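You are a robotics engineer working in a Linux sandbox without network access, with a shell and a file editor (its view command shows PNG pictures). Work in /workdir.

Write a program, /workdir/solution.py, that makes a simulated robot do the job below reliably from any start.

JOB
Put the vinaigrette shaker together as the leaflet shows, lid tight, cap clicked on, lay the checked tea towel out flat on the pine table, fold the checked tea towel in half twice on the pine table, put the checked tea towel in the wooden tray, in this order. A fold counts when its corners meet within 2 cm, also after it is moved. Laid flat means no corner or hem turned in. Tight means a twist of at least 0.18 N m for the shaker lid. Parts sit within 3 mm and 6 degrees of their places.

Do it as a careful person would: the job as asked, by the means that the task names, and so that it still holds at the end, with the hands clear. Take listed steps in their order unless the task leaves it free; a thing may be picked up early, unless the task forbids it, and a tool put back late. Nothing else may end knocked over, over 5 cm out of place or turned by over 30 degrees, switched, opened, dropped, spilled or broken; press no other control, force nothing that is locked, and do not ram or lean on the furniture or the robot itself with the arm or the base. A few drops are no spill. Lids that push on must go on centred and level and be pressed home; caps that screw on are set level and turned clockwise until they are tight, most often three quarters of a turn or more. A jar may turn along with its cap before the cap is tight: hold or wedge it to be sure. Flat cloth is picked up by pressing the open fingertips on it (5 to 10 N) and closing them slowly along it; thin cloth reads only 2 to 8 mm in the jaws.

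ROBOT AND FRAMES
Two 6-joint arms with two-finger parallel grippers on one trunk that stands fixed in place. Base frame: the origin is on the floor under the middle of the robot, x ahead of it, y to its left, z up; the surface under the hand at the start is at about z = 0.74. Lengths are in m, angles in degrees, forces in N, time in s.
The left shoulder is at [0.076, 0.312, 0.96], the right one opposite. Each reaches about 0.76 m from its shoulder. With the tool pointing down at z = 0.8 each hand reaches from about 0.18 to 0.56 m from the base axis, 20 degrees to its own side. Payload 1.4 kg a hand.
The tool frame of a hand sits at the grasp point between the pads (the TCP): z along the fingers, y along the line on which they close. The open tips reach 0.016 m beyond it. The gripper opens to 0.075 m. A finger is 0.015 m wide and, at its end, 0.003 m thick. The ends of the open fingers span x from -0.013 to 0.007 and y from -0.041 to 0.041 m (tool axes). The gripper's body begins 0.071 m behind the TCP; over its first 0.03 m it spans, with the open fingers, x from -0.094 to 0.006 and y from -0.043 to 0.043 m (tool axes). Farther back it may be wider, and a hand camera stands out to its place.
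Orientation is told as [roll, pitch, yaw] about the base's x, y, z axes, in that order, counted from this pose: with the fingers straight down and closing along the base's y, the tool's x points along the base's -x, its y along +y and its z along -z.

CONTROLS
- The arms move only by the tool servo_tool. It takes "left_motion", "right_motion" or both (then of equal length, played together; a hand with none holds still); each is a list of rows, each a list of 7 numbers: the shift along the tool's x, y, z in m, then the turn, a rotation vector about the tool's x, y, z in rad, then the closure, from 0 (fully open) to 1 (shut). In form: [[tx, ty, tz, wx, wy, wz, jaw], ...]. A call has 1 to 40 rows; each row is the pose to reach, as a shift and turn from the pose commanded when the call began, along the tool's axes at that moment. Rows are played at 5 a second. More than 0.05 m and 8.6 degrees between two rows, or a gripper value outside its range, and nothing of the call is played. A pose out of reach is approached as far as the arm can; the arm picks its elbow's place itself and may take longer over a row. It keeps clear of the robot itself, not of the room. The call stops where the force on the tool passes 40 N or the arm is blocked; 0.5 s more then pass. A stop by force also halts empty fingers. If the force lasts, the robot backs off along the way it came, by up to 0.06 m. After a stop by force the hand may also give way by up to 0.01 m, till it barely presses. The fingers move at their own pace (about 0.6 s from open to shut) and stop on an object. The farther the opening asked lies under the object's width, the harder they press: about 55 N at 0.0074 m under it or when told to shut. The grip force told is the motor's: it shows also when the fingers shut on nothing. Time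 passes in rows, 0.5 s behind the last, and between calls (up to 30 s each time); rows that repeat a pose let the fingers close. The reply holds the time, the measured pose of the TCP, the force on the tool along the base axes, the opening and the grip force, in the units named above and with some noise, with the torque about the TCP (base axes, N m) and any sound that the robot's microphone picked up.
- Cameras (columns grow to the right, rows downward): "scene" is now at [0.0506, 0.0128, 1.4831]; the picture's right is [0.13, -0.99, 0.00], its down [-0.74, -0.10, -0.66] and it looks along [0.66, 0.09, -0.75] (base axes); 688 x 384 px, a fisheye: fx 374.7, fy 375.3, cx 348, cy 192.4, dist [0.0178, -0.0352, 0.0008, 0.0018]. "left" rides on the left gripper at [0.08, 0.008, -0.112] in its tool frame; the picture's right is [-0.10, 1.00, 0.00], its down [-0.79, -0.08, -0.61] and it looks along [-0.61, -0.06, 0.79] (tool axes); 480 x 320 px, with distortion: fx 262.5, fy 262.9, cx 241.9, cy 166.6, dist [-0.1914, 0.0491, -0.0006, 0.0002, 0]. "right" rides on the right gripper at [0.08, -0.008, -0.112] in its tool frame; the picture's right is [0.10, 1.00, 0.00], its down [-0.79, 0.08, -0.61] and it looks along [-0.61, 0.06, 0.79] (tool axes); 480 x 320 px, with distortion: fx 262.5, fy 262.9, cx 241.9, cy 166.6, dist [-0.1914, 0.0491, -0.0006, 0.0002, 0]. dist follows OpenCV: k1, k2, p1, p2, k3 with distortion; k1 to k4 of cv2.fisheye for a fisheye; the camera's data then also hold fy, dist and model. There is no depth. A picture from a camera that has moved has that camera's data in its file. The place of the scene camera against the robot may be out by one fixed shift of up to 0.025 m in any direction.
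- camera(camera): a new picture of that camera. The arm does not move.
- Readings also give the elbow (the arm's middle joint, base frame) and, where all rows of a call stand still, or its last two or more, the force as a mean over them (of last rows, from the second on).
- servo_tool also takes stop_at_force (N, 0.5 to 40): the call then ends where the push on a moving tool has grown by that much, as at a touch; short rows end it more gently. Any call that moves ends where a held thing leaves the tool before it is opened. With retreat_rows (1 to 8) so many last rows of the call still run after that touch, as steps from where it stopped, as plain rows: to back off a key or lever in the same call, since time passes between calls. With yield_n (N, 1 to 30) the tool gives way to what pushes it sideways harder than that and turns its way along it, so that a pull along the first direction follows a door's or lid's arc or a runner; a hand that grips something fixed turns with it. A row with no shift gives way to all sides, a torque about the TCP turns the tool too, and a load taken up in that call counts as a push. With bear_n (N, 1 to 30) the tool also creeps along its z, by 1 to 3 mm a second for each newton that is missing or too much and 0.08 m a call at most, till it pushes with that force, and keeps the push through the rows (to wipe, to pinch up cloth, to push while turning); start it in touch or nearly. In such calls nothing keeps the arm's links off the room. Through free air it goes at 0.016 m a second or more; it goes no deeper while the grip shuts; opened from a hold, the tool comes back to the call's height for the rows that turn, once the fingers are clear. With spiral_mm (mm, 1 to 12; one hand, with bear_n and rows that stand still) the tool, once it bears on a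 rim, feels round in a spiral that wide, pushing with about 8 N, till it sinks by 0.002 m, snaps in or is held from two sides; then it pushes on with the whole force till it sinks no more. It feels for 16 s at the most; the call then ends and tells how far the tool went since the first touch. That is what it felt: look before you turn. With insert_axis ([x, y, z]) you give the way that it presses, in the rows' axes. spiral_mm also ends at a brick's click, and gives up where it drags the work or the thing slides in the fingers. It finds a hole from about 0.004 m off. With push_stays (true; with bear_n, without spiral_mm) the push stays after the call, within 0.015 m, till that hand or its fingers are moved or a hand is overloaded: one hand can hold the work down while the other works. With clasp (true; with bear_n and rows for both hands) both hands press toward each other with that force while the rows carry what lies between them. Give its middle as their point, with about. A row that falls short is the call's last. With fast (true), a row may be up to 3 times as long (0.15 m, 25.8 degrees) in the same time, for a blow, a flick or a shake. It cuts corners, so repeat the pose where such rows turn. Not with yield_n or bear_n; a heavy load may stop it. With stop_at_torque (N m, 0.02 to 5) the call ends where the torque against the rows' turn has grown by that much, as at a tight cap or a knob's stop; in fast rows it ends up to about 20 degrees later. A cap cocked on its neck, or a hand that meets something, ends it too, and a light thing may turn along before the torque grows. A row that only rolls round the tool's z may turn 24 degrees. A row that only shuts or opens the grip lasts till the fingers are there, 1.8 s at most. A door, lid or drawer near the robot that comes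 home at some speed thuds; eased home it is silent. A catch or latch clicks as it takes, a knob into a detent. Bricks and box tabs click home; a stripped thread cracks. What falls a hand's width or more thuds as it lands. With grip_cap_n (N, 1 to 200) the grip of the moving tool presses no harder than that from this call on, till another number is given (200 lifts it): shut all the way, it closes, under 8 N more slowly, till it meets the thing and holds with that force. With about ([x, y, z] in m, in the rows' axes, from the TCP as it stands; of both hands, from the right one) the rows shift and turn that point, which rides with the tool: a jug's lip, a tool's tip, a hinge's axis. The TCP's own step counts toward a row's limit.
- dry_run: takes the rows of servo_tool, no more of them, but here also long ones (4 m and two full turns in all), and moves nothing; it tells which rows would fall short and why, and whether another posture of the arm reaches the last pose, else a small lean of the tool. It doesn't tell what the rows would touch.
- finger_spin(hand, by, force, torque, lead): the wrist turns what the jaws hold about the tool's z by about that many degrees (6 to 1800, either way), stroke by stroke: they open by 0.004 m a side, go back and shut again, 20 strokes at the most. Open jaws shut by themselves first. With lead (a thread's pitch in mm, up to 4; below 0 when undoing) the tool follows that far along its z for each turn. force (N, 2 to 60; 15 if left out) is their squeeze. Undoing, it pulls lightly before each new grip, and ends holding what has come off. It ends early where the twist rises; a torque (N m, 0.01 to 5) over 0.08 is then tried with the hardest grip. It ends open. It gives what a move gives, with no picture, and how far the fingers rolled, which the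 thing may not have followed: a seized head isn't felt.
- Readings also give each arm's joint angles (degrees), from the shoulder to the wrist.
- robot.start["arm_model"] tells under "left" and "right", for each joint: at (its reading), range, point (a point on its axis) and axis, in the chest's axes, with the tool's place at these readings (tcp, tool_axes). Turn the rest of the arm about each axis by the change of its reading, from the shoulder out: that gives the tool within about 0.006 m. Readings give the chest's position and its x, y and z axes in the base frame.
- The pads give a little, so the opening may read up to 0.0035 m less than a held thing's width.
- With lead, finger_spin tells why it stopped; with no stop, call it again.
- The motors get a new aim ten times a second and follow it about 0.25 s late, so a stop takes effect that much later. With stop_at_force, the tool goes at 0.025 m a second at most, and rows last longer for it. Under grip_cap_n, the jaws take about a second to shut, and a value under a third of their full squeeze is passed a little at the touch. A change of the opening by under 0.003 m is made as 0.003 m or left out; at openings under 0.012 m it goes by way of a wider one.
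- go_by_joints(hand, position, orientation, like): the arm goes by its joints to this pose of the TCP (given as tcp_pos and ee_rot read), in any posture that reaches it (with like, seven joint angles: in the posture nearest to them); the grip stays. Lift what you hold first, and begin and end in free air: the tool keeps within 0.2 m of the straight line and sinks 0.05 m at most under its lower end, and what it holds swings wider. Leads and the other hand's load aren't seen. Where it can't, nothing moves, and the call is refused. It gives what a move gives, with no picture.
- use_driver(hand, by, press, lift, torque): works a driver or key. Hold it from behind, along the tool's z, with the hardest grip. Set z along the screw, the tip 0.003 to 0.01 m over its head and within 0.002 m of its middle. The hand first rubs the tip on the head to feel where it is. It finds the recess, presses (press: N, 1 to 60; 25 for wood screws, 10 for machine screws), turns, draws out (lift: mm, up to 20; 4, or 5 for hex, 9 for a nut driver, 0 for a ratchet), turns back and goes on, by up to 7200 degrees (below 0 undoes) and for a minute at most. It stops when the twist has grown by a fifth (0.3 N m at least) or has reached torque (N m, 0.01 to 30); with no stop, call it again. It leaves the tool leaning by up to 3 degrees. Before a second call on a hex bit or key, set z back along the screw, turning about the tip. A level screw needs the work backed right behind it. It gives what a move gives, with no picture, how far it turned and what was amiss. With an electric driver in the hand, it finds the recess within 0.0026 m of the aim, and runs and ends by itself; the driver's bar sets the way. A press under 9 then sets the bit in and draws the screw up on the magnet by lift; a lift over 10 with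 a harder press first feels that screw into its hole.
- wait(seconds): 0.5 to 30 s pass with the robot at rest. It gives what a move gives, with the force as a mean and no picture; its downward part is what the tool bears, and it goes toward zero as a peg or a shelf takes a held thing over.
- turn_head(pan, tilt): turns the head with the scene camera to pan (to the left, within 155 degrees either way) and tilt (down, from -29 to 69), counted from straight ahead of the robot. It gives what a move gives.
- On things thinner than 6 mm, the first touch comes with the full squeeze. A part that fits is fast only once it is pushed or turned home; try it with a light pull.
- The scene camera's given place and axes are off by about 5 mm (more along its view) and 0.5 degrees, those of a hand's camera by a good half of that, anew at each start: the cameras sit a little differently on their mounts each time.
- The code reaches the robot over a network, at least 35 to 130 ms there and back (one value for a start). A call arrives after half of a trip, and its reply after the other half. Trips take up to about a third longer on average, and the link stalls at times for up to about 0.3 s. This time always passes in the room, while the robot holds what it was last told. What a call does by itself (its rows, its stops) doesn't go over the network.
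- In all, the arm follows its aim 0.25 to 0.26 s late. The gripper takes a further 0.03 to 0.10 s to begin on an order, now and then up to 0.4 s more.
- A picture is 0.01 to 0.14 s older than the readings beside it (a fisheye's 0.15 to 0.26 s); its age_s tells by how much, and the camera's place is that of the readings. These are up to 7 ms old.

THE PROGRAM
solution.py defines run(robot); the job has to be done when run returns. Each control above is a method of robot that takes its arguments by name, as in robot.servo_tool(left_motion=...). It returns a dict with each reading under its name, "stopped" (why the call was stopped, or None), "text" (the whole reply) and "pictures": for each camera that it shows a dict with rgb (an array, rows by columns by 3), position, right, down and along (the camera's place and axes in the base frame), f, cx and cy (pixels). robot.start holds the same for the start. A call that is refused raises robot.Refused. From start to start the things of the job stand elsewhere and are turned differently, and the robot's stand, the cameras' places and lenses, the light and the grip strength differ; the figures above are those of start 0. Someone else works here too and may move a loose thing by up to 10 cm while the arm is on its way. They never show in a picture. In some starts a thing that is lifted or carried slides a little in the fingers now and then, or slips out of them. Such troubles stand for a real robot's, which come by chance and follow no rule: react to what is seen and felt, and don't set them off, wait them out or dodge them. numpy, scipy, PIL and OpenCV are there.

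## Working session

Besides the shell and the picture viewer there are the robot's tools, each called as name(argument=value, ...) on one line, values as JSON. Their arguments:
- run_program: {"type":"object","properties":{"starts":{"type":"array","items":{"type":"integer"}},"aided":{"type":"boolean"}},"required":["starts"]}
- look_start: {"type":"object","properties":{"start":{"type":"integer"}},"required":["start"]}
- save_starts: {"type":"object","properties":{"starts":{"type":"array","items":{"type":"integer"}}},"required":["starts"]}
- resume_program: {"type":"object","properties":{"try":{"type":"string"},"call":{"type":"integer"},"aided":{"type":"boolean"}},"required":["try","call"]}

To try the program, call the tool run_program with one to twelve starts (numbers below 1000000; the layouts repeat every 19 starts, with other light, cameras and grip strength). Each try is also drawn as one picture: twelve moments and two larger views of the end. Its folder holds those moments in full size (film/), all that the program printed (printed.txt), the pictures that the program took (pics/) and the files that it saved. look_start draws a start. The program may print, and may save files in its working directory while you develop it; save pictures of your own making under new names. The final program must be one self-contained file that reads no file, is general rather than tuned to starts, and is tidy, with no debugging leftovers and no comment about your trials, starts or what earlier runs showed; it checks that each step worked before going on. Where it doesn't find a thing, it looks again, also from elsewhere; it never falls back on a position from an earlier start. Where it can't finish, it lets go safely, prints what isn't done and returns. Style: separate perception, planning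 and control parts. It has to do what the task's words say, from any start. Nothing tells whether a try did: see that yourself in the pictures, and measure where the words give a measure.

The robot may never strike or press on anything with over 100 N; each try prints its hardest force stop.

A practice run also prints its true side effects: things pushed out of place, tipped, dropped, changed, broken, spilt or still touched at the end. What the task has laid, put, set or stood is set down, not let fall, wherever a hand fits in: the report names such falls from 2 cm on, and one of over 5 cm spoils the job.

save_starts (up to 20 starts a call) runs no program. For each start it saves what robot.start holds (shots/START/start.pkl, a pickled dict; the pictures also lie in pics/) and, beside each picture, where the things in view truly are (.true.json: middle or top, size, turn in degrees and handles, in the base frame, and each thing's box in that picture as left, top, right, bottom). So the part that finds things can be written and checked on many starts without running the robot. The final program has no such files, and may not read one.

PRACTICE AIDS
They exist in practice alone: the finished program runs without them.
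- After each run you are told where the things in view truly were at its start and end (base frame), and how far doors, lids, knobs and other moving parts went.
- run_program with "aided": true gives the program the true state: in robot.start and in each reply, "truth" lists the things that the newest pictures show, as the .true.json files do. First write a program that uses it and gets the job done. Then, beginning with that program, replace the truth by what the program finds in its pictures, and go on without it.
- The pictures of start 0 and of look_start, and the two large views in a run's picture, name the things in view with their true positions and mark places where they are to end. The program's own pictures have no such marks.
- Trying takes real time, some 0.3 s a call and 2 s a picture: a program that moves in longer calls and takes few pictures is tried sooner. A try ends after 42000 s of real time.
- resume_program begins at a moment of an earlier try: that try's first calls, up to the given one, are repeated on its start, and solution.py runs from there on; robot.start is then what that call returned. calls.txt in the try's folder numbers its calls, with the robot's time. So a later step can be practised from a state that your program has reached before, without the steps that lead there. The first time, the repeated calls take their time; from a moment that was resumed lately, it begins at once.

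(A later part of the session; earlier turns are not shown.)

```bash
cd /workdir/dev; python3 - <<'E'
s=open('fake.py').read()
a=s.index("    def _servo"); b=s.index("    def play(s,tracks")
s=s[:a]+'''    def call(s,name,**a):
        for k,m in a.items():
            if k.endswith('_motion'):
                m=np.array([[0]*7]+m); n=len(m)-1; f=3 if a.get('fast') else 1
                assert n<=40 and norm(np.diff(m[:,:3],axis=0),axis=1).max()<=0.05*f,(n,np.diff(m[:,:3],axis=0))
        s.rows+=n
        return {}
    def _ended_early(s,reply,arms,options=()):
        for a in arms: a.q=a.goal.copy(); a.opening=max(a.gap,0.004); a.force=-a.load*1.2
        return False
'''+s[b:]
open('fake.py','w').write(s)
E
grep -l "_servo" *.py; cat src/60_towel.py
```

```text
fk2.py
xk.py
xl.py
xm.py


def fingertips(arm):
    return arm.pose.to_base(TIPS)


class ClothHandler:
    """Pinches, carries and lets go of cloth. `phase` tells where the corner that ends on top lies among the checks."""

    EMPTY = 0.0003

    def __init__(self, rig, layout, parts, phase=None):
        self.rig, self.layout, self.phase = rig, layout, phase
        self.room = Room(layout, parts, heap=False)
        self.grips, self.yaw = {}, 0.0

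    def survey(self):
        return Cloth(self.rig.look(), self.layout)

    def measure(self, yaw):
        """The towel as a Sheet whose axis has about this bearing."""
        sheet = Sheet(self.survey(), yaw)
        self.yaw = sheet.yaw
        return sheet

    def judge(self, fault, complaint):
        """A fault of over 1 has the towel laid out anew; when time runs short, only a gross one does."""
        if fault > (1 if self.rig.has_time(400) else 3):
            raise Untidy(complaint)
        if fault > 1:
            print(f"It may be that {complaint}.")

    def checked(self, yaw, size, complaint, leeway=1.2):
        """The towel as a Sheet, if its outline has this size and so shows that the layers lie on one another."""
        sheet = self.measure(yaw)
        trace("checked", round(self.rig.time), terse(mm(sheet.extents().T), mm(sheet.raggedness()), round(sheet.yaw)), fold_truth(sheet.yaw, size is HALVED), level=0)  #DBG
        self.judge(max(abs(sheet.extents() - size).max() / 0.011, sheet.raggedness() / 0.024) / leeway, complaint)
        return sheet

    def check_corners(self, sheet, complaint, hidden=()):
        """Looks at the quartered sheet's corners from close by. Those of the lower layers may be known from before they were `hidden`."""
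        right, corner = self.rig.right, sheet.corner(-1, -1).tip
        self.rig.travel(right, plan_look(right, corner, sheet.yaw + 45, self.room), hold=3, gap=WIDEST)
        cloth = self.glance(right, corner)
        self.rig.travel(right, parking(right), pace=0.04)
        step = cloth.step(corner, sheet.yaw)
        corners = np.array([*step, cloth.own_corner(step.mean(0), sheet.yaw, self.phase), *hidden])
        trace("corners", terse(mm((corners - C()[LAYERS[0]])[:, :2] @ rotation(UP * sheet.yaw)[:2, :2]), mm(norm(corners[:, None] - corners).max())), level=0); keep("corners", corner, sheet.yaw, self.phase, hidden)  #DBG
        self.judge(norm(corners[:, None] - corners).max() / 0.021, complaint)

    def persist(self, work, sheet, size):
        """Does a work on a sheet of this size, and begins it again after a trouble that has left the sheet as it was."""
        self.yaw = sheet.yaw
        for last in (False, False, True):
            mark(f"{type(self).__name__}{ncall()}", self)  #DBG
            try:
                return work(sheet)
            except SETBACKS as trouble:
                report(trouble)
                self.free_hands()
                if last or isinstance(trouble, Untidy):
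                    raise Untidy(str(trouble)) from trouble
            sheet = self.checked(self.yaw, size, "the towel has been disturbed")

    def glance(self, arm, point):
        return Cloth(self.rig.look(arm), self.layout, patch(point))

    def hover(self, poses):
        """Brings the open hands over {arm: Pose}, to where their cameras have a good view."""
        self.rig.follow({arm: [overhead(arm, pose.shifted(vec(0, 0.06 * arm.side, 0))), hovering(arm, pose)]
                         for arm, pose in poses.items()}, hold=3, gap=WIDEST, grip_cap_n=200)

    def press(self, poses, force):
        """Sets the fingertips down at {arm: Pose}. Returns how far over these they came to rest."""
        pushes, low = dict.fromkeys(poses, 0.0), {arm: pose.raised(0.004) for arm, pose in poses.items()}
        self.rig.straight(low, pace=0.006, free=False)
        for _ in range(7):
            light = [arm for arm in poses if arm.force[2] < force - 2]
            if not light:
                break
            for arm in light:
                pushes[arm] += min(force - arm.force[2], 4 if arm.force[2] < 3 else 7)
            self.rig.follow({arm: [low[arm]] for arm in light}, least=2, push={arm: -UP * pushes[arm] for arm in light}, free=False)
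        trace("pressed", [(mm(a.pose.p - p.p), round(a.force[2], 1)) for a, p in poses.items()])  #DBG
        return {arm: arm.pose.p[2] - pose.p[2] for arm, pose in poses.items()}

    def press_on(self, poses, gap, force, within=0.0025):
        """The same for open hands that hover, and are first brought to within so much of their places."""
        high = {arm: pose.raised(0.02) for arm, pose in poses.items()}
        self.rig.straight(high, pace=0.015, gap=gap)
        self.rig.settle(high, within=within, tries=4)
        return self.press(poses, force)

    def level(self, arms, gap):
        """Tips the pressing hands till both fingers of each bear."""
        bounds, last = {arm: [-math.inf, math.inf] for arm in arms}, dict.fromkeys(arms, 0)
        log = {arm: [] for arm in arms}  #DBG
        for _ in range(9):
            goals = {}
            for arm in arms:
                axes, roll = arm.pose.R, math.degrees(arm.pose.R[2, 1])
                lever = (arm.torque - np.cross(axes @ TIPS, arm.force)) @ unit(np.cross(axes[:, 1], UP)) / max(arm.force[2], 3)
                log[arm].append(mm(lever))  #DBG
                if abs(lever) > 0.22 * gap:
                    way, bounds[arm][int(lever < 0)] = np.sign(lever), roll
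                    step = np.clip((bounds[arm][int(lever > 0)] - roll) * way / 2, 0.2, 0.8 * min(2 * abs(lever) / gap, 1) ** 2 + 0.1)
                    goals[arm], last[arm] = rolled(arm.target, way * (step + 0.3 * (way != last[arm]))), way
            if not goals:
                break
            self.rig.nudge(goals)
        trace("level", list(log.values()))  #DBG

    def work_jaws(self, goals, gap, rows):
        """Opens or shuts the fingers on cloth while the hands go to {arm: Pose}.

        Cloth that gives in the jaws ends a call as if it had been dropped, so the call is taken up again.
        """
        push, before = {arm: arm.load for arm in goals}, {arm: (arm.goal, arm.course, arm.load) for arm in goals}
        for _ in range(4):
            with contextlib.suppress(Dropped):
                return self.rig.follow({arm: [pose] for arm, pose in goals.items()}, gap=gap, push=push, least=rows, hold=3, free=False)
            for arm in goals:
                arm.gap, (arm.goal, arm.course, arm.load), rows = arm.opening, before[arm], 2
            with contextlib.suppress(Dropped):
                self.rig.play({arm: [Step(arm.goal, arm.gap, arm.load)] for arm in goals}, free=False)

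    def pinch(self, inwards, sags, advance=0.0):
        """Shuts the pressing fingers along the cloth and lifts them clear.

        {arm: bearing} leads into the cloth; the hands may advance that way as they shut.
        """
        self.work_jaws({arm: arm.target.shifted(heading(inward) * advance) for arm, inward in inwards.items()}, 0, rows=3)
        with contextlib.suppress(Dropped):
            self.rig.straight({arm: arm.pose.raised(0.006) for arm in inwards}, pace=0.01)
        self.grips.update({arm: Grip(station_of(arm), inward, sags[arm]) for arm, inward in inwards.items()})
        trace("pinched", [(a.name, a.opening, round(yaw_of(a.pose)), round(angle_between(a.pose.R[:, 2], -UP)), towel_held(a)) for a in inwards])  #DBG
        self.check_grips()

    def approach(self, poses):
        """Hovers over {arm: Pose}. A hand that holds the towel leans out of the way."""
        if None in poses.values():
            raise Trouble("the towel's edge is out of reach")
        for holder, (arm, pose) in itertools.product(self.grips, poses.items()):
            self.rig.straight({holder: giving_way(self.rig.arms, holder, arm, [pose, hovering(arm, pose)])}, pace=0.012)
        self.hover(poses)

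    def press_ridges(self, sheet, ridges, gap):
        """Sets the open fingers down for {arm: Ridge}, after a close look at each place. Returns what `pinch` takes."""
        inwards = {arm: sheet.yaw + ridge.inward for arm, ridge in ridges.items()}
        points = {arm: sheet.at(*ridge.spot) + heading(inwards[arm]) * ridge.inset for arm, ridge in ridges.items()}
        poses = {arm: plan_ridge(arm, points[arm], inwards[arm], self.room, gap, ridge.pitch, ridge.leeway)
                 for arm, ridge in ridges.items()}
        self.approach(poses)
        for arm, ridge in ridges.items():
            cloth, inward = self.glance(arm, points[arm]), heading(inwards[arm])
            seen = sheet.seen_again(ridge.spot, cloth)
            edge = sheet.at(*ridge.spot) if seen is None else seen
            beyond = cloth.edge_offset(edge, heading(inwards[arm] + 90), -inward, (-0.02, 0.02), 0.018 if seen is None else 0.03)
            trace("ridge", arm.name, None if seen is None else mm(seen - sheet.at(*ridge.spot)), beyond and mm(beyond))  #DBG
            if seen is None and beyond is None:
                raise Trouble("the towel is not where it was")
            point = edge + inward * (ridge.inset - (beyond or 0))
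            poses[arm] = poses[arm].shifted(point - points[arm])
            if awkwardness(arm, poses[arm], self.room, gap, sink=PRESS_DEPTH) == math.inf:
                poses[arm] = plan_ridge(arm, point, inwards[arm], self.room, gap, ridge.pitch, ridge.leeway)
                self.approach({arm: poses[arm]})
        sags = self.press_on(poses, gap, 10, 0.0015)
        self.level(poses, gap)
        return inwards, sags

    def smooth_out(self, goals, gap):
        """Opens the pressing fingers while the hands go to {arm: Pose}, which flattens the ridges that they had pinched up."""
        self.work_jaws(goals, gap, rows=8)
        self.rig.relax(*goals)
        self.release(*goals, gap=gap)

    def pat(self, corners, puller=None):
        """Turns {arm: Corner} down. The fingers stay off the cloth on their way, as they would drag it along.

        A `puller` then draws its corner outward while the other hand keeps pressing.
        """
        strokes = {arm: stroke for arm, corner in corners.items() if (stroke := plan_stroke(self.rig.arms, arm, corner, self.room, 0.008))}
        if not strokes:
            return
        self.rig.follow({arm: [overhead(arm, stroke[0], 0.86), stroke[0].raised(0.025)] for arm, stroke in strokes.items()}, gap=0.008)
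        sags = self.press({arm: stroke[0] for arm, stroke in strokes.items()}, 5)
        self.rig.follow({arm: [pose.raised(max(sags[arm], -0.002)) for pose in stroke[1:-1]] for arm, stroke in strokes.items()}, pace=0.008)
        self.press({arm: stroke[-1] for arm, stroke in strokes.items()}, 7)
        if puller and len(strokes) > 1:
            routes = {arm: [arm.target.shifted(-0.02 * corners[arm].inward * (arm is puller))] for arm in strokes}
            if puller.margin(routes[puller][0]) > 1:
                self.rig.follow(routes, pace=0.004, push={arm: arm.load for arm in strokes}, free=False)
                trace("pulled", [(mm(a.pose.p - a.target.p), a.force) for a in strokes])  #DBG
                self.rig.relax(*strokes)
        self.rig.straight({arm: overhead(arm, arm.target, arm.target.p[2] + 0.02) for arm in strokes}, pace=0.012, hold=0)
        self.rig.straight({arm: overhead(arm, stroke[0], 0.86) for arm, stroke in strokes.items()}, hold=0)
        trace("patted", [arm.name for arm in strokes])  #DBG

    def check_grips(self):
        for arm in self.grips:
            if arm.opening < self.EMPTY:
                raise Dropped(f"the {arm.name} hand has no hold on the towel")

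    def carry(self, ways, pace=0.025, **options):
        """Takes the fingertips together along {arm: [Station]}, and goes on if the cloth only gave in the jaws."""
        routes = plan_carry(self.rig.arms, ways)
        trace("carry", round(min(arm_gap(self.rig.arms, dict(zip(routes, ps))) for ps in zip(*routes.values())), 3), [(max(round(angle_between(p.R[:, 2], -UP)) for p in r), round(angle_between(r[-1].R[:, 2], -UP)), round(yaw_of(r[-1])), round(1000 * norm(r[-1].to_base(TIPS) - ways[a][-1].point))) for a, r in routes.items()])  #DBG
        for _ in range(3):
            with contextlib.suppress(Dropped):
                self.rig.follow(routes, pace=pace, **options)
                break
            self.check_grips()
            reached = np.argmin(sum(norm(np.array([pose.p for pose in route]) - arm.pose.p) for arm, route in routes.items()))
            routes = {arm: route[reached:] for arm, route in routes.items()}
        self.check_grips()

    def release(self, *arms, gap=0.045):
        """Opens the fingers and takes them up over everything."""
        for arm in arms:
            self.grips.pop(arm, None)
        self.work_jaws({arm: arm.target for arm in arms}, gap, rows=5)
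        self.rig.straight({arm: overhead(arm, arm.target, arm.target.p[2] + 0.05) for arm in arms}, pace=0.012, hold=0)
        self.rig.straight({arm: overhead(arm, arm.target.shifted(vec(0, 0.04 * arm.side, 0))) for arm in arms}, hold=0)

    def put_down(self, *arms):
        """Lowers what the hands hold onto whatever lies under them and lets go."""
        heights = ndimage.maximum_filter(self.layout.heights * ~self.layout.leaflet, 19)
        stations = {arm: station_of(arm) for arm in arms}
        for station in stations.values():
            station.point[2] = TABLE + 0.018 + self.layout.at(station.point[None], heights)[0]
        self.rig.follow(plan_carry(self.rig.arms, {arm: [station] for arm, station in stations.items()}), pace=0.02)
        self.release(*arms)

    def free_hands(self):
        """Sets the towel down in the middle of the bare pine, if it is held aloft, and parks the hands."""
        self.grips = {arm: grip for arm, grip in self.grips.items() if arm.opening >= self.EMPTY}
        with contextlib.suppress(Trouble):
            if idle := [arm for arm in self.rig.arms if arm not in self.grips]:
                self.release(*idle)
                park(self.rig, *idle)
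            if any(fingertips(arm)[2] > TABLE + 0.025 for arm in self.grips):
                self.carry(plan_setting_down(self.layout, {arm: station_of(arm) for arm in self.grips}))
                self.put_down(*self.grips)
        with contextlib.suppress(Trouble):
            if self.grips:
                self.release(*self.grips)
        self.grips.clear()
        withdraw(self.rig)


class Spreader(ClothHandler):
    """Opens the towel out and lays it flat, with a long hem toward the robot.

    `side` tells in which direction the hands go as they lay cloth down, or which long hem is meant.
    """

    AWAY, BACK = 1, -1
    INSET, PULL, TRAILING = 0.02, 3, 45
    HELD_INSET, GATHERED = 0.032, 0.046

    def __init__(self, rig, layout, parts):
        super().__init__(rig, layout, parts)
        self.place = plan_spread(layout)
        self.depths = 0.17, self.place.centre[0] + room_beyond(layout, self.place)
< truncated lines 269-281 >
...rner}, after a close look at each. A hand that misses tries again, farther in."""
        poses = {arm: self.corner_pose(arm, corner, facing, misses) for arm, corner in corners.items()}
        if None in poses.values():
            raise Trouble("a corner of the towel is out of reach")
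        self.hover(poses)
        for arm, corner in corners.items():
            cloth = self.glance(arm, corner.tip)
            seen = cloth.corner_near(corner, 0.025) or cloth.corner_toward(-corner.inward, corner.tip, 0.07)
            trace("corner", arm.name, round(corner.angle), corner.sound, seen and (round(seen.angle), mm(seen.tip - corner.tip), near_truth(seen.tip)))  #DBG
            if seen is None:
                raise Trouble("the towel is not where it was")
            corners = {**corners, arm: replace(corner, tip=seen.tip, inward=seen.inward if seen.angle < 110 else corner.inward)}
            poses[arm] = self.corner_pose(arm, corners[arm], facing, misses) or poses[arm]
        gap = max(self.gap_for(corner, misses) for corner in corners.values())
        sags = self.press_on(poses, gap, 10 + misses)
        self.level([arm for arm in corners if corners[arm].sound or misses], gap)
        try:
            self.pinch({arm: bearing(corner.inward) for arm, corner in corners.items()}, sags)
        except Dropped:
            if misses == 2:
                raise
            missed = {arm: corner for arm, corner in corners.items() if arm.opening < self.EMPTY}
            self.release(*missed)
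            self.take_corners(missed, facing, misses + 1)

    def span(self):
        return norm(fingertips(self.rig.left) - fingertips(self.rig.right))

    def station(self, arm, along, height, span, trailing):
        """A hand's station over the towel's place. Its corner points at the other's, and `trailing` degrees away from the robot."""
        station = self.grips[arm].station(self.place.at(along, arm.side * span / 2, TABLE + height), self.place.yaw - arm.side * (90 - trailing))
        return Station(vec(np.clip(station.point[0], *self.depths), station.point[1:]), np.clip(station.yaw, -95, 95), UPRIGHT)

    def pull(self, force):
        return {arm: heading(self.place.yaw + 90 * arm.side) * force for arm in self.rig.arms}

    def abreast(self, stations, span, trailing, pull=0, **options):
        """Takes both hands, `span` apart, through (along, height) stations."""
        self.carry({arm: [self.station(arm, *station, span, trailing) for station in stations] for arm in self.rig.arms},
                   push=self.pull(pull), **options)

    def lift(self):
        self.carry({arm: [replace(station_of(arm), point=at_height(fingertips(arm), max(fingertips(arm)[2], TABLE + 0.12)))]
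                    for arm in self.rig.arms}, hold=0)

    def stretch(self, station, trailing):
        """Lifts the towel and moves the hands apart till it holds them back. Returns its length between them."""
        span = self.span() - 0.015
        self.lift()
        for wanted in np.arange(span, 0.68, 0.02):
            self.abreast([station], wanted, trailing, free=wanted == span)
            tension = -np.mean([arm.force @ way for arm, way in self.pull(1).items()])
            if tension > self.PULL and wanted > span:
                trace("stretched", span, wanted, self.span(), tension, towel_truth(self.rig.look() and None))  #DBG
                return self.span() - 0.001 * (tension - self.PULL)
        raise Dropped("the towel does not come taut between the hands")

    def trail(self):
        """Hangs the towel from the right hand and trails it over the table. Returns its lowest corner.

        If it hangs shorter than its diagonal, the way is scaled down to suit.
        """
        right, y, scale = self.rig.right, min(self.place.centre[1] + 0.17, 0.07), 1
        start = station_of(right)
        self.carry({right: [replace(start, point=at_height(start.point, 0.9) + vec(0.2 * (0.4 - start.point[0]), 0, 0))]}, hold=0)
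        for last in (False, False, True):
            way = [Station(vec(0.4, y - aside * scale, TABLE + height * scale), yaw, UPRIGHT)
                   for aside, height, yaw in ((0.06, 0.38, 20), (0, 0.63, 30), (0.1, 0.57, 0), (0.3, 0.43, -40), (0.52, 0.26, -70))]
            self.carry({right: way[:2]}, hold=6)
            self.carry({right: way[2:]})
            tip = self.survey().corner_toward(heading(90))
            trace("trailed", scale, tip and (tip.tip, round(tip.angle), near_truth(tip.tip), mm(norm(tip.tip - way[-1].point))))  #DBG
            if tip is None:
                raise Dropped("the towel does not trail on the table")
            if (last or tip.angle < 115) and self.corner_pose(self.rig.left, tip, False):
                return tip
            scale = np.clip(norm(tip.tip - way[-1].point) / 0.47, 0.55, 1)
        raise Trouble("the towel's lowest corner is out of reach")

    def fling(self, ways, pull):
        """Takes the hands up to the start of {arm: [Station]}, through the swing at a station a row, and slowly on."""
        push = self.pull(pull)
        self.lift()
        self.carry({arm: way[:1] for arm, way in ways.items()}, hold=6, push=push)
        spy("hang")  #DBG
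        routes = plan_stations(self.rig.arms, {arm: way[1:len(SWING)] for arm, way in ways.items()})
        with contextlib.suppress(Dropped):
            self.rig.play({arm: [Step(arm.joints_for(pose), arm.gap, push[arm]) for pose in route] for arm, route in routes.items()},
                          hold=0, free=False, fast=True)
        self.carry({arm: way[len(SWING):] for arm, way in ways.items()}, 0.016, push=push)

    def show(self, side, span):
        """Lays out the towel, which hangs doubled between the hands, so that the corner of one half shows."""
        way = [(side * (0.16 + ahead) - 0.008, height) for ahead, height in flinging(0.3, 0) if height > 0.06]
        self.fling({arm: [self.station(arm, *station, span, 0) for station in way] for arm in self.rig.arms}, 1)
        cloth = self.survey()
        trace("shown", side, [(round(c.angle), c.sound, mm(norm(c.tip - fingertips(self.rig.right))), near_truth(c.tip, 0.03)) for c in cloth.corners if c.tip[0] * side < 0.4 * side])  #DBG
        return cloth

    def open_out(self, cloth):
        """From any heap: hangs the towel by a corner and takes the lowest one too, so that a third one shows.

        If the two are opposite corners, one hand changes over to the third and the towel is laid out.
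        """
        (left, right), upper = self.rig.arms, 0
        first = next((corner for corner in first_corners(cloth) if self.corner_pose(right, corner, False)), None)
        if first is None:
            raise Trouble("the towel is out of reach")
        self.take_corners({right: first}, False if first.sound else None)
        self.take_corners({left: self.trail()}, False)
        span = self.stretch((0, 0.35), 0) - 0.004
        for side in (self.AWAY, self.BACK) * 2:
            cloth, held = self.show(side, span), {arm: fingertips(arm) for arm in self.rig.arms}
            if span < 0.5:
                break
            upper = side == self.AWAY and upper_half(cloth, *held.values()) or -upper
            if third := third_corner(cloth, held, upper):
                self.put_down(third[0])
                self.take_corners(dict([third]), side == self.BACK)
                return self.lay_out(-side)
        self.put_down(left, right)

    def hem(self, cloth, side, blunt=False):
        """The corners, by hand, at the ends of a long hem; None unless both are sound, or may be `blunt`."""
        ways = {arm: heading(self.place.yaw + arm.side * (90 - 45 * side)) for arm in self.rig.arms}
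        corners = {arm: cloth.corner_toward(way) for arm, way in ways.items()}
        if not all(corner and (corner.sound or blunt) for corner in corners.values()) or len(cloth.top.points) < (75 if blunt else 35):
            return None
        corners = {arm: corner if corner.sound else replace(corner, inward=-ways[arm]) for arm, corner in corners.items()}
        length = norm(np.subtract(*(cloth.top.spot(corner.tip) for corner in corners.values())))
        across = corners[self.rig.left].tip - corners[self.rig.right].tip
        trace("hem", side, blunt, mm(length), mm(norm(across)), round(bearing(across)), [(round(c.angle), near_truth(c.tip)) for c in corners.values()])  #DBG
        return corners if (10.5 if blunt else 11.8) * CHECK < length < 13.2 * CHECK and abs(bearing(across) - 90) < 30 else None

    def lay_out(self, side):
        """Hangs the towel from the held corners and lays it out, again if its free end comes to lie turned in.

        The hands part as they open, so that no finger pushes slack into a hem. Beside the board they stay in the air.
        """
        arms, trailing, drop = self.rig.arms, -self.TRAILING * side, self.place.size[0] - self.HELD_INSET
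        first = -side * self.place.size[0] / 2 - 0.012 * (side == self.BACK)
        short = max(self.place.centre[0] + first + 0.05 - self.depths[1], 0.02) * (side == self.BACK)
        *way, end = [(first + side * (drop + ahead), height) for ahead, height in flinging(drop, short)]
        span = self.stretch(way[0], trailing)
        ends = {arm: self.station(arm, *end, span, trailing) for arm in arms}
        parting = {arm: heading(self.place.yaw + arm.side * (90 + trailing))
                   * np.clip(self.layout.tray.distance(ends[arm].point) - 0.035, 0, self.GATHERED / 2) for arm in arms}
        pressing = [arm for arm in arms if self.layout.board.distance(ends[arm].point) > 0.05]
        for arm in arms:
            ends[arm].point[2] += 0 if arm in pressing else BOARD_HEIGHT + 0.002
            ends[arm] = plan_landing(arms, arm, ends[arm], parting[arm], self.room)
        for _ in range(4):
            self.fling({arm: [replace(self.station(arm, *station, span, trailing), lean=ends[arm].lean) for station in way] + [ends[arm]]
                        for arm in arms}, self.PULL)
            tuck = self.survey().tuck([fingertips(arm) for arm in arms], [arm.chain.balls(arm.q) for arm in arms])
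            trace("landed", mm(C() - (0, 0, TABLE)), "tuck", mm(min(tuck, 1)))  #DBG
            if tuck < (0.005 if side == self.BACK else 0.014):
                break
        if pressing:
            self.press({arm: arm.target.raised(-end[1]) for arm in pressing}, 7)
        self.smooth_out({arm: arm.target.shifted(parting[arm]) for arm in arms}, self.GATHERED)

    def lay_again(self, cloth, side):
        """Takes a long hem, by choice the one on this side, and lays the towel out anew. Returns which, or 0 if none shows."""
        for blunt, each in itertools.product((False, True), (side, -side)):
            if corners := self.hem(cloth, each, blunt):
                self.take_corners(corners, each == self.AWAY)
                trace("pass", each, "blunt" if blunt else "astride", self.TRAILING)  #DBG
                self.lay_out(each)
                return each
        return 0

    def smooth(self, sheet):
        """Turns the corners down and draws each diagonal taut."""
        for far, near in itertools.permutations(self.rig.arms):
            self.pat({near: sheet.corner(self.BACK, near.side), far: sheet.corner(self.AWAY, far.side)}, far)

    def draw_into_place(self, sheet):
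        """Presses on the sheet near the hem that is to lead, clear of the board, and slides it."""
        side, poses, shifts = np.sign(self.place.centre[0] - sheet.at(0, 0)[0]), {}, {}
        for arm in self.rig.arms:
            spots = [(side * (sheet.size[0] / 2 - 0.03), arm.side * aside) for aside in (0.21, 0.18, 0.15, 0.12)]
            spot = next((spot for spot in spots if self.layout.board.distance(np.array([sheet.at(*spot), self.place.at(*spot)])).min() > 0.025), spots[-1])
            point = sheet.at(*spot)
            poses[arm], shifts[arm] = plan_pinch(self.rig.arms, arm, point, any_yaw(arm, point), self.room, 0.008), self.place.at(*spot) - point
        if None in poses.values():
            raise Trouble("the towel's edge is out of reach")
        aside = np.clip(np.mean([shift[1] for shift in shifts.values()]), -0.02, 0)
        self.rig.follow({arm: [overhead(arm, pose, 0.86), pose.raised(0.025)] for arm, pose in poses.items()}, gap=0.008)
        self.press(poses, 6)
        self.rig.straight({arm: leant_into_reach(arm, goal, 2, goal.to_base(TIPS)) or arm.target for arm, shift in shifts.items()
                           for goal in [arm.target.shifted(vec(side * max(side * shift[0], 0), aside, 0))]},
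                          pace=0.006, push={arm: arm.load for arm in poses}, free=False)
        self.rig.relax(*poses)
        self.release(*poses, gap=0.008)

    def full_sheet(self, cloth):
        """The towel as a Sheet if it lies open at its full size with a long hem toward the robot, or else None."""
        if len(cloth.top.points) < 60:
            return None
        sheet = Sheet(cloth, self.place.yaw)
        trace("flat?", len(sheet.weave.points), mm(sheet.size), mm(sheet.sides()), mm(sheet.raggedness()), [int(c.sound) for c in cloth.corners], round(sheet.yaw), mm(sheet.at(-sheet.size[0] / 2, 0)[0]), *sides())  #DBG
        full = (sheet.size > (0.345, 0.485)).all() and sheet.size[0] < 0.39 and (sheet.sides() > (0.335, 0.475)).all()
        return sheet if full and abs(sheet.yaw) < 16 and sheet.raggedness() < 0.04 else None

    def in_place(self, sheet):
        return -0.013 < sheet.at(0, 0)[0] - self.place.centre[0] < 0.022 and abs(sheet.yaw) < 10

    def spread(self, anew):
        """Lays the towel out till it lies flat, and returns it as a Sheet. If `anew`, it is laid even if it lies flat already."""
        side, passes, touches = self.BACK, 0, [None] * 4 * anew
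        while True:
            cloth = self.survey()
            trace("laid", 0, towel_truth()); mark(f"laid{ncall()}", self)  #DBG
            sheet = self.full_sheet(cloth)
            if sheet and self.in_place(sheet) and touches[-1:] == [self.smooth] and sheet.raggedness() < 0.014:
                return sheet
            if not self.rig.has_time(-100 if sheet else 0):
                raise GaveUp("the towel does not come to lie flat")
            touch = sheet and (self.smooth if self.in_place(sheet) else self.draw_into_place)
            try:
                if touch and touches[-2:] != [touch] * 2 and len(touches) < 4:
                    touches.append(touch)
                    touch(sheet)
                else:
                    touches = []
                    if passes < 3 and (side := self.lay_again(cloth, -side)):
                        passes += 1
                    else:
                        side, passes = self.BACK, 0
                        self.open_out(cloth)
                park(self.rig)
            except SETBACKS as trouble:
                report(trouble)
                side, passes = -side, passes + 1
                self.free_hands()
```

```bash
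cd /workdir/dev; head -16 z3.py | sed 's/PATIENCE=1330/PATIENCE=1500/; s/s.time>1600/s.time>1700/' > z4.py; cat z4.py | tail -6; python3 build.py z4.py; time python3 g6.py z4.py 2>&1 | cut -c1-220 | tail -40; cat src/70_run.py; sed -n '/^SWING/,/^def plan_carry/p' src/32_cloth_planning.py | head -80
```

```text
    RNG=np.random.default_rng(int(robot.start['pictures']['scene']['rgb'].sum())); real_run(robot)
Rig.PATIENCE=1500; _call=Rig.call; OVER=[]
def call(s,name,**a):
    if s.time>1700 and not OVER: OVER.append(1); raise GaveUp('time')
    return _call(s,name,**a)
Rig.call=call
Traceback (most recent call last):
  File "/workdir/dev/g6.py", line 8, in <module>
    for side in (1,-1): print(j.lay_again(j.survey(),side),rig.rows); park(rig)
                              ~~~~~~~~~~~^^^^^^^^^^^^^^^^^
  File "/tmp/sol_dev.py", line 3261, in lay_again
    self.take_corners(corners, each == self.AWAY)
    ~~~~~~~~~~~~~~~~~^^^^^^^^^^^^^^^^^^^^^^^^^^^^
  File "/tmp/sol_dev.py", line 3099, in take_corners
    self.hover(poses)
    ~~~~~~~~~~^^^^^^^
  File "/tmp/sol_dev.py", line 2888, in hover
    self.rig.follow({arm: [overhead(arm, pose.shifted(vec(0, 0.06 * arm.side, 0))), hovering(arm, pose)]
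    ~~~~~~~~~~~~~~~^^^^^^^^^^^^^^^^^^^^^^^^^^^^^^^^^^^^^^^^^^^^^^^^^^^^^^^^^^^^^^^^^^^^^^^^^^^^^^^^^^^^^
  File "/tmp/sol_dev.py", line 2314, in follow
    return self.play(tracks, **options)
           ~~~~~~~~~^^^^^^^^^^^^^^^^^^^
  File "/workdir/dev/fake.py", line 28, in guard_play
    return _play(s,tracks,**o)
  File "/workdir/dev/fake.py", line 22, in play
    return Rig.play(s,tracks,**o)
           ~~~~~~~~^^^^^^^^^^^^^^
  File "/tmp/sol_dev.py", line 2231, in play
    reply = self.call("servo_tool", **motions, **options)
  File "/workdir/dev/fake.py", line 10, in call
    assert n<=40 and norm(np.diff(m[:,:3],axis=0),axis=1).max()<=0.05*f,(n,np.diff(m[:,:3],axis=0))
                     ~~~~^^^^^^^^^^^^^^^^^^^^^^^^^^^^^^^^
TypeError: norm() got an unexpected keyword argument 'axis'


def repeated(rig, step, recover, tries):
    """Does a step, and after a setback recovers and begins it again."""
    while tries and rig.has_time(-700):
        try:
            return step()
        except SETBACKS as trouble:
            report(trouble)
            recover()
            tries -= 1
    raise GaveUp("a step keeps failing")


def stages(rig):
    """Does the job, and yields the name of each stage as it is begun."""
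    yield STAGES[0]
    layout, views = repeated(rig, lambda: calibrate(rig), lambda: withdraw(rig), 3)
    shaker = ShakerJob(rig, layout, views)
    PARTS[0] = shaker.parts  #DBG
    for step in shaker.steps():
        checkpoint(step.__name__, rig, (layout, shaker.parts))  #DBG
        repeated(rig, step, shaker.free_hands, 6)
    withdraw(rig)
    rig.look(); trace("shaker", round(rig.time), truths("lid", "cap"), level=0)  #DBG
    spreader = Spreader(rig, layout, shaker.parts.values())
    for attempt in itertools.count():
        yield STAGES[1]
        sheet = spreader.spread(anew=attempt > 0)
        first, second, stower = (kind(rig, layout, shaker.parts.values(), sheet.phase) for kind in (FirstFold, SecondFold, Stower))
        set_layers()  #DBG
        trace("flat", round(rig.time), terse(mm(C()[:, 2] - TABLE), *sides()[1:8:2]), level=0)  #DBG
        with contextlib.suppress(*SETBACKS):
            yield STAGES[2]
            sheet = second.persist(second.fold, first.persist(first.fold, sheet, OPEN), HALVED)
            yield STAGES[3]
            stower.persist(stower.stow, sheet, QUARTERED)
            break
    yield STAGES[4]
    repeated(rig, stower.restore_board, stower.free_hands, 2)


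STAGES = ("put the shaker together", "lay the towel out flat", "fold the towel twice", "put the towel in the tray",
          "see that the board is in its place")


def run(robot):
    rig, stage = Rig(robot), STAGES[0]
    try:
        for stage in stages(rig):
            print(f"Next: {stage}.")
    except GaveUp as reason:
        print(f"Stopped, as {reason}. Not done: {'; '.join(STAGES[STAGES.index(stage):])}.")
    else:
        print("The job is done.")
    finally:
        withdraw(rig)
SWING = (0.16, 0.053), (0.098, 0.054), (0.05, 0.053), (0.079, 0.013), (0.075, -0.067), (0.103, -0.134), (0.164, -0.157)


def flinging(drop, short):
    """The same after a swing that drops the hem, `short` of its place, while it points outward."""
    return [(ahead + short - drop, drop + height) for ahead, height in SWING] + lowering(drop, drop + SWING[-1][1] - 0.02)


def scooping(point, yaw, gap):
    """The pose of a right hand that reaches under a hem which runs at the bearing `yaw`, with its lower fingertip on a point.

    The fingers slant along the hem, which keeps the hand's camera off the robot.
    """
    axes = tool_axes(yaw, 45, yaw + 90) @ rotation(vec(0, 18, 0))
    return Pose(point - axes @ (TIPS - vec(0, gap / 2 + 0.002, 0)), axes)


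def folding_over(rise, end):
    """The (distance from the lower edge, height, slope) stations of an edge that is laid back over cloth that lies.

    The more they `rise`, the longer the upper half gets.
    """
    return [(0.2, 0.165 + rise, 90), (0.11, 0.124 + rise, 72), (0.056, 0.068 + rise / 2, 32), (end, 0.016, 0), (end - 0.002, 0.009, 0)]
real	0m1.655s
user	0m1.668s
sys	0m0.164s
```

```bash
cd /workdir/dev; cat src/62_folds.py
```

```text
class FirstFold(ClothHandler):
    """Halves the towel by lifting it along its middle, so that both halves hang, and laying it down again."""

    WAY, PULL, GAP = 84, 2.5, 0.043

    def take_middle(self, sheet, arm):
        """Pinches the middle of a long hem, and again if that leaves one half of it longer."""
        aside = 0
        for leeway in (0.007, 0.008, 0.012):
            inwards, sags = self.press_ridges(sheet, {arm: Ridge(vec(-arm.side * sheet.size[0] / 2, aside), 90 - 90 * arm.side)}, self.GAP)
            pressing = {arm: arm.target.raised(-0.004)}
            self.pinch(inwards, sags)
            imbalance = sheet.imbalance(self.glance(arm, fingertips(arm)), fingertips(arm))
            trace("balance", arm.name, mm(imbalance), arm.opening, level=0)  #DBG
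            if abs(imbalance) < leeway and arm.opening < 0.006:
                return
            self.press(pressing, 7)
            self.smooth_out({arm: arm.target}, self.GAP)
            aside += 0.3 * imbalance
        raise Trouble("the towel is not to be taken at its middle")

    def lift(self, height):
        starts = {arm: station_of(arm) for arm in self.rig.arms}
        across = unit(at_height(starts[self.rig.left].point - starts[self.rig.right].point, 0))
        for level, pace in ((0.03, 0.008), (height, 0.02)):
            self.carry({arm: [replace(start, point=at_height(start.point, TABLE + level + self.grips[arm].sag))]
                        for arm, start in starts.items()}, pace, hold=0, push={arm: across * arm.side * self.PULL for arm in starts})

    def lay(self, span, drop):
        """Lays both hanging halves out toward the board. The fingers point back at them, which makes up for the bend that the layers go through."""
        low, high = lane(self.layout)
        crease, along = vec(0.42, min(low + 0.39, high - 0.06, 0.06), TABLE), heading(self.WAY)
        stations = laying(drop, 0.09, 0.015)
        outward = {arm: heading(self.WAY + 90 * arm.side) for arm in self.rig.arms}
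        ways = {arm: [self.grips[arm].station(crease + way * span / 2 + along * ahead + UP * height, bearing(-way), -along * 40)
                      for ahead, height in stations] for arm, way in outward.items()}
        push = {arm: way * self.PULL for arm, way in outward.items()}
        self.carry({arm: way[:1] for arm, way in ways.items()}, 0.02, hold=5, push=push)
        spy("hanging")  #DBG
        self.carry({arm: way[1:] for arm, way in ways.items()}, 0.012, push=push)
        spy("down"); trace("lay1", fold_truth(0, True))  #DBG

    def leave_crease(self):
        """Lets go of the crease and wipes it over."""
        arms = self.rig.arms
        self.rig.relax(*arms)
        self.grips.clear()
        self.work_jaws({arm: arm.target for arm in arms}, 0.02, rows=4)
        self.carry({arm: [replace(station_of(arm), point=station_of(arm).point + heading(self.WAY) * 0.05)] for arm in arms}, 0.012)
        self.release(*arms, gap=0.02)
        park(self.rig)

    def fold(self, sheet):
        """Folds the flat sheet and returns the halved one."""
        for arm in self.rig.arms:
            self.take_middle(sheet, arm)
        span, drop = norm((fingertips(self.rig.left) - fingertips(self.rig.right))[:2]), sheet.half(1) - 0.022
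        self.lift(drop + 0.045)
        self.lay(span, drop)
        self.leave_crease()
        return self.checked(0, HALVED, "the corners of the first fold do not meet")


class SecondFold(ClothHandler):
    """Halves the towel again: hangs it by its near end, lays the far end down and brings the held end over it.

    A pinch from above would shift the two loose layers against each other, so the right hand takes them by their faces.
    """

    RUCK, BITE, FLAP = 0.115, 0.01, 0.02
    GATHERS, SCOOP_GAP = (0.02, 0.016, 0.016), 0.034
    PINCH_GAP, PINCHED, PINCH_INSET = 0.04, 0.044, 0.014
    TRAY_ROOM, PULL = 0.15, 2
    TILT, SETTLING = 0.013, vec(0.008, 0)

    def __init__(self, rig, layout, parts, phase=None):
        super().__init__(rig, layout, parts, phase)
        self.spots, self.tilt = {}, self.TILT

    def raise_ruck(self, sheet, gather):
        """Gathers a ruck across the sheet, near its end and clear of the tray. Returns the place of its mouth, if it opens."""
        (left, right), along = self.rig.arms, self.RUCK - sheet.size[0] / 2
        self.press_ridges(sheet, {right: Ridge(vec(along, -sheet.size[1] / 2), 90, 0.025, 13, 6),
                                  left: Ridge(vec(along, sheet.size[1] / 2), -90, 0.016, 10)}, 0.074)
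        corner = sheet.corner(-1, -1).tip
        shift = vec(np.clip(0.23 - corner[0], 0.006, 0.03), max(lane(self.layout)[0] + 0.13 - corner[1], 0), 0)
        self.work_jaws({arm: arm.target.shifted(shift) for arm in self.rig.arms}, 0.074 - gather, rows=4 + round(norm(shift) / 0.008))
        guess = at_height(fingertips(right) - heading(sheet.yaw + 90) * 0.025, TABLE)
        self.rig.straight({right: right.pose.raised(0.008)}, pace=0.006, hold=0)
        self.rig.straight({right: right.target.shifted(UP * 0.028 - heading(sheet.yaw + 90) * 0.02)}, pace=0.012, hold=3, gap=WIDEST)
        return find_mouth(self.rig.look(right), guess, sheet.yaw)

    def flap(self, yaw):
        """How far the corner that the right hand has reached under stands out from its fingertips: along the hems and across."""
        tips = fingertips(self.rig.right)
        cloth = self.glance(self.rig.right, tips)
        corner = cloth.tip_toward(heading(yaw + 205), tips, 0.1)
        if corner is None:
            raise Trouble("the towel is not where it was")
        trace("flap", mm(cloth.raised(corner.tip, tips[2] - 0.004) - tips), near_truth(tips, 0.1))  #DBG
        return rotation(-UP * yaw)[:2] @ (tips - cloth.raised(corner.tip, tips[2] - 0.004))

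    def reach_under(self, mouth, yaw):
        """Slides a fingertip over the table into the ruck, aslant so that it does not dig in. Returns how high the table read."""
        right, along, across = self.rig.right, heading(yaw), heading(yaw + 90)
        start = scooping(mouth + along * 0.006 - across * 0.012, yaw, self.SCOOP_GAP)
        self.rig.straight({right: start.shifted(UP * 0.03 - across * 0.01)}, hold=0)
        sag = self.press_on({right: start}, self.SCOOP_GAP, 4.5, 0.003)[right]
        astray = (right.pose.p - start.p) @ along
        trace("landed", mm(right.pose.p - start.p), right.force)  #DBG
        spy("mouth", right)  #DBG
        way = heading(yaw + 118 + np.clip(astray / 0.0003, -12, 18))
        for step, push in ((0, 0.8 * way - 2 * UP), (0.027, 1.5 * (way - UP))):
            self.rig.straight({right: right.pose.shifted(way * step / (way @ across))}, pace=0.005, least=2, push={right: push},
                              free=False, stop_at_force=15)
            trace("skim", mm(right.pose.p - start.p), right.force)  #DBG
        spy("in", right)  #DBG
        return sag

    def run_to_corners(self, mouth, sag, yaw):
        """Runs the finger along under the hems to their corners, and shuts the hand."""
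        right, along, across = self.rig.right, heading(yaw), heading(yaw + 90)
        places = [mouth + across * inside - along * back + UP * (sag + height)
                  for inside, back, height in ((0.021, 0.016, 0.002), (0.023, self.RUCK - 0.045, 0.005))]
        self.rig.straight({right: scooping(places[0], yaw, self.SCOOP_GAP)}, pace=0.005, hold=0, free=False)
        self.rig.straight({right: scooping(places[1], yaw, 0.018)}, pace=0.005, gap=0.018, hold=3)
        for _ in range(3):
            if (rest := self.flap(yaw)[0] - self.FLAP) < 0.005:
                break
            self.rig.straight({right: right.target.shifted((0.1 * across - along) * min(rest, 0.025))}, pace=0.005, hold=3)
        self.work_jaws({right: right.target.shifted(-right.target.R[:, 1] * 0.004)}, 0, rows=4)
        self.grips[right] = Grip(station_of(right), yaw, sag)

    def holds_both(self, yaw):
        """Lifts the corners a little, and tells whether no layer stays behind on the table."""
        right, pose = self.rig.right, self.rig.right.target
        self.rig.straight({right: pose.shifted(rotation(UP * yaw) @ vec(0.015, 0.01, 0.04))}, pace=0.01, hold=3)
        behind = self.flap(yaw)[1]
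        trace("both?", mm(behind), right.opening, mm(np.sort(C()[:, 2] - TABLE)), level=0)  #DBG
        self.rig.straight({right: pose}, pace=0.01)
        return behind < 0.028

    def slip_out(self, yaw):
        right = self.rig.right
        self.grips.pop(right, None)
        self.work_jaws({right: right.target.raised(0.003)}, 0.014, rows=3)
        self.rig.straight({right: right.target.shifted(heading(yaw - 90) * 0.04 + UP * 0.009)}, pace=0.006, hold=0)

    def pinch_crease(self, corner, yaw):
        """Takes the near end of the first crease with the left hand."""
        left = self.rig.left
        inside = heading(yaw) * (self.PINCHED - self.PINCH_GAP / 2) - heading(yaw + 90) * self.PINCH_INSET
        pose = plan_ridge(left, corner + inside, yaw - 90, self.room, self.PINCH_GAP, 10, 22)
        if pose is None:
            raise Trouble("the towel's edge is out of reach")
        self.rig.straight({left: overhead(left, pose, pose.p[2] + 0.065)}, hold=3, gap=WIDEST)
        seen = self.glance(left, corner).corner_toward(heading(yaw + 135), corner, 0.06)
        if seen is None:
            raise Trouble("the towel is not where it was")
        sags = self.press_on({left: pose.shifted(seen.tip - corner)}, self.PINCH_GAP, 9)
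        self.level([left], self.PINCH_GAP)
        self.pinch({left: yaw}, sags)

    def sweep(self, corner, yaw, way, pace, hold=3):
        """Takes the held edge along a way of (distance from a corner, height, slope at which the cloth leaves it).

        While the cloth hangs, the left hand is higher by the `tilt`, which sets the slant of the crease.
        If the edge turns out too taut, that hand keeps closer from then on.
        """
        (left, right), along, across = self.rig.arms, heading(yaw), heading(yaw + 90)
        ways = {left: [], right: []}
        for (ahead, height, slope), arm in itertools.product(way, ways):
            inward = rotation(across * slope) @ along
            point = corner + along * ahead + UP * height + inward * self.spots[arm][0] + across * self.spots[arm][1]
            station = self.grips[arm].station(point + UP * self.tilt * slope / 90 * (arm is left), yaw)
            ways[arm].append(station.toward(Station(station.point, yaw - 90, heading(yaw + 85) * 70), slope / 90 * (arm is right)))
        self.carry(ways, pace, hold=hold, push={arm: across * arm.side * self.PULL for arm in ways})
        tension = (right.force - left.force) @ across / 2
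        self.spots[left] -= vec(0, np.clip(0.005 * (tension - self.PULL - 1), 0, 0.015))
        trace("tension", round(tension, 1), mm(self.spots[left]), mm((fingertips(left) - fingertips(right)) @ across))  #DBG

    def lay_lower_half(self):
        """Hangs the towel and lays its far end out. Returns the corner of its loose hems and the bearing of these."""
        low, high = lane(self.layout)
        place = vec(0.31, min(low + self.TRAY_ROOM + 0.03, high - 0.27), TABLE)
        for _ in range(3):
            self.sweep(place, 0, [(-0.04, 0.385, 90)], 0.025, hold=5)
            spy("hanging"); trace("hangs", *uv(0))  #DBG
            self.sweep(place, 0, [(-0.035, 0.347, 90), (0.01, 0.323, 90), (0.12, 0.275, 90), (0.245, 0.18, 90), (0.2, 0.176, 90)], 0.016)
            cloth = self.survey()
            ends = [cloth.corner_toward(heading(way)) for way in (135, -135)]
            trace("lower", [(e.sound, round(e.angle), mm(e.tip - place), near_truth(e.tip)) for e in ends if e])  #DBG
            if all(end and end.sound for end in ends) and abs(norm(ends[0].tip - ends[1].tip) - USUAL_TOWEL[1] / 2) < 0.02:
                return ends[1].tip, bearing(ends[0].tip - ends[1].tip) - 90
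        raise Untidy("the towel's far end does not lie down flat")

    def lay_upper_half(self, corner, yaw, rise):
        """Lays the held end on the other. Returns the two lower corners, and how far the held ones are from where they should be."""
        right, axes, way = self.rig.right, rotation(UP * yaw), folding_over(rise, self.SETTLING[0])
        for _ in range(2):
            self.sweep(corner, yaw, way, 0.012)
            held = fingertips(right) - axes @ vec(self.spots[right], 0)
            lower = self.glance(right, held).step(held, yaw)
            miss = ((held - lower.mean(0)) @ axes)[:2] - self.SETTLING
            trace("over", terse(mm((rise, self.tilt)), mm(miss), mm((lower[1] - lower[0]) @ axes)[:2], "drag", mm((lower.mean(0) - corner) @ axes)[:2]), fold_truth(yaw), level=0); keep("over", held, yaw)  #DBG
            if abs(miss[0]) < 0.005:
                break
            corner, way = corner - axes[:, 0] * np.clip(miss[0], -0.018, 0.018), way[-2:]
        return lower, miss

    def double_over(self, corner, yaw):
        """Folds the held towel, and again with the crease elsewhere if the corners miss. Returns the lower ones and their hems' bearing."""
        rise, self.tilt = 0.01, self.TILT
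        for _ in range(3):
            self.sweep(corner, yaw, [(0, 0.06, 25), (0.04, 0.16, 90), (0.04, 0.27, 90)], 0.02, hold=0)
            corner, yaw = self.lay_lower_half()
            lower, miss = self.lay_upper_half(corner, yaw, rise)
            if norm(rotation(UP * yaw) @ vec(miss, 0) + lower.mean(0) - lower).max() < 0.015:
                break
            rise, self.tilt = rise + np.clip(0.7 * miss[0], -0.012, 0.016), self.tilt + np.clip(0.6 * miss[1], -0.008, 0.008)
        return lower, yaw

    def leave_end(self, yaw):
        """The left hand opens toward the edge, so that its ridge unfolds, and the right one slips out sideways."""
        left, right = self.rig.arms
        self.rig.relax(left, right)
        self.grips.clear()
        self.slip_out(yaw)
        self.work_jaws({left: left.target.shifted(-heading(yaw) * self.PINCH_GAP / 2)}, self.PINCH_GAP, rows=6)
        self.release(left, right, gap=self.PINCH_GAP)
        park(self.rig)

    def take_corners(self, sheet, mouth):
        """Takes the two near corners with the right hand, by way of a ruck's mouth. Tells whether it has both."""
        left, right = self.rig.arms
        self.run_to_corners(mouth, self.reach_under(mouth, sheet.yaw), sheet.yaw)
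        self.rig.relax(left)
        self.rig.straight({left: left.target.raised(0.04)}, pace=0.012, hold=0)
        if right.opening > self.EMPTY:
            self.spots = {right: (self.flap(sheet.yaw)[0], self.BITE), left: vec(self.PINCHED, 2 * sheet.half(1) - self.PINCH_INSET)}
            if self.holds_both(sheet.yaw):
                return True
        self.slip_out(sheet.yaw)
        return False

    def take_end(self, sheet):
        """Takes the near end with both hands. Returns the place of its loose corners and the bearing of their hems."""
        left = self.rig.left
        for gather in self.GATHERS:
            mouth, axes = self.raise_ruck(sheet, gather), rotation(UP * sheet.yaw)
            if mouth is not None and self.take_corners(sheet, mouth):
                self.pinch_crease(at_height(fingertips(left), TABLE) + axes @ vec(0.015 - self.RUCK, 0.016, 0), sheet.yaw)
                mark(f"held{ncall()}", self); keep("spots", list(self.spots.values()), sheet.yaw)  #DBG
                return at_height(fingertips(left), TABLE) - axes @ vec(self.PINCH_GAP / 2, self.spots[left][1], 0), sheet.yaw
            trace("TROUBLE not both", mouth is None, level=0)  #DBG
            self.rig.relax(left)
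            self.release(*self.rig.arms, gap=WIDEST)
            park(self.rig)
            sheet = self.checked(0, HALVED, "the first fold has come apart")
        raise Untidy("the towel's corners are not to be taken together")

    def fold(self, sheet):
        """Folds the halved sheet and returns the quartered one, with its axis running from the corners to the new crease."""
        lower, yaw = self.double_over(*self.take_end(sheet))
        self.leave_end(yaw)
        sheet = self.checked(yaw, QUARTERED, "the second fold is askew", 2.2)
        self.check_corners(sheet, "the corners of the second fold do not meet", lower)
        return sheet
```

```bash
cd /workdir/dev; sed -i 's/assert n<=40 and norm(/assert n<=40 and np.linalg.norm(/' fake.py; time python3 g6.py z4.py 2>&1 | cut -c1-220 | tail -40; cat > g7.py <<'E'
from g6 import *
rig,j=setup('136_start190','FirstFold430',Spreader); set_layers()
for r in ('137_start206','137_start207','137_start208','137_start209','137_start210','137_start211','137_start212','137_start213','137_start214','137_start215','137_start216','137_start217'):
    L=load_log(r); cps=[k for k in L['states'] if k.startswith('laid')]
    if not cps: continue
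    rig,j=setup(r,cps[0],Spreader); cloth=j.survey()
    for a in rig.arms:
        j.grips[a]=Grip(station_of(a),-90*a.side+20,0); a.opening=0.004
    try:
        for span in (0.53,0.56,0.44,0.3):
            for side in (1,-1): j.show(side,span)
        for side in (1,-1):
            for a in rig.arms: j.grips[a]=Grip(Station(fingertips(a),45*a.side*side,UPRIGHT),j.place.yaw-a.side*(90+45*side),0)
            j.abreast([(0,0.2)],0.45,-45*side); j.lay_out(side)
        print(r,'ok',rig.rows)
    except Exception as e: print(r,traceback.format_exc()[-600:])
E
time python3 g7.py z4.py 2>&1 | cut -c1-200 | tail -40
```

```text
1 306
-1 623
[0] balance left 0 0.004
[0] balance right 0 0.004
[0] checked 0 [[358 354] [499 493]] 9 1 near [-3 491] far [6 474] z [13 7 1 5]
the corners of the first fold do not meet 300
[]
  guard 0.106 5 6 -0.001 [array([ 0.257, -0.148,  0.759])]
  guard 0.105 1 2 -0.007 [array([ 0.251, -0.147,  0.759])]
  guard 0.105 0 4 -0.007 [array([ 0.251, -0.15 ,  0.756])]
  guard 0.099 5 6 -0.005 [array([ 0.266, -0.142,  0.796])]
[0] both? 24 0.004 [1, 1, 3, 4]
  guard 0.1 0 6 -0.007 [array([ 0.251, -0.15 ,  0.756])]
  guard 0.122 0 24 -0.007 [array([0.283, 0.054, 1.002]), array([ 0.262, -0.174,  0.989])]
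[0] over [10 13] [-2 -2] [-3 3] drag [0 2] [[4 9] [-351 10] [-350 12]] z [4 1 1 3] max 355
[0] checked 0 [[361 358] [248 249]] 5 -6 [[4 9] [-351 2] [-350 4]] z [4 1 1 3] max 355
the second fold is askew 391
[0] corners [[0 -5] [-9 5] [-16 20] [-8 -7]] 29
x
136_start190 [ 0.222 -0.377  0.74 ] [ 0.236 -0.356  0.818] 45 [-18. -18.   0.] [0.   0.   0.21]
136_start190 [ 0.32  -0.179  0.74 ] [ 0.341 -0.193  0.818] -45 [-18.  18.   0.] [0.   0.   0.21]
136_start192 [ 0.208 -0.256  0.74 ] [ 0.228 -0.239  0.815] 30 [-23. -13.   0.] [0.   0.   0.21]
136_start192 [ 0.32  -0.055  0.74 ] [ 0.342 -0.07   0.815] -45 [-18.  18.   0.] [0.   0.   0.21]
136_start204 [ 0.197 -0.419  0.74 ] [ 0.22  -0.406  0.812] 15 [-25.  -7.   0.] [0.   0.   0.21]
136_start204 [ 0.32 -0.22  0.74] [ 0.343 -0.233  0.812] -45 [-18.  18.   0.] [0.   0.   0.21]
136_start203 [ 0.189 -0.312  0.74 ] [ 0.217 -0.305  0.813] 0 [-26.   0.   0.] [0.   0.   0.21]
136_start203 [ 0.32  -0.066  0.74 ] [ 0.345 -0.081  0.813] -45 [-18.  18.   0.] [0.   0.   0.21]
Still running in the background as job /tmp/bash_jobs.1000/57cff78d3dd3 (pid 15932).
real	1m16.461s
user	1m15.870s
sys	0m0.830s
```

```bash
kill -- -$(cat /tmp/bash_jobs.1000/57cff78d3dd3/pid); cd /workdir/dev; sed -i "s/^for r in .*/for r in sys.argv[2:]:/" g7.py; time timeout 100 python3 -m cProfile -s cumtime g7.py z4.py 137_start206 2>&1 | cut -c1-160 | head -40
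```

```text
real	1m40.022s
user	1m39.506s
sys	0m0.255s
```

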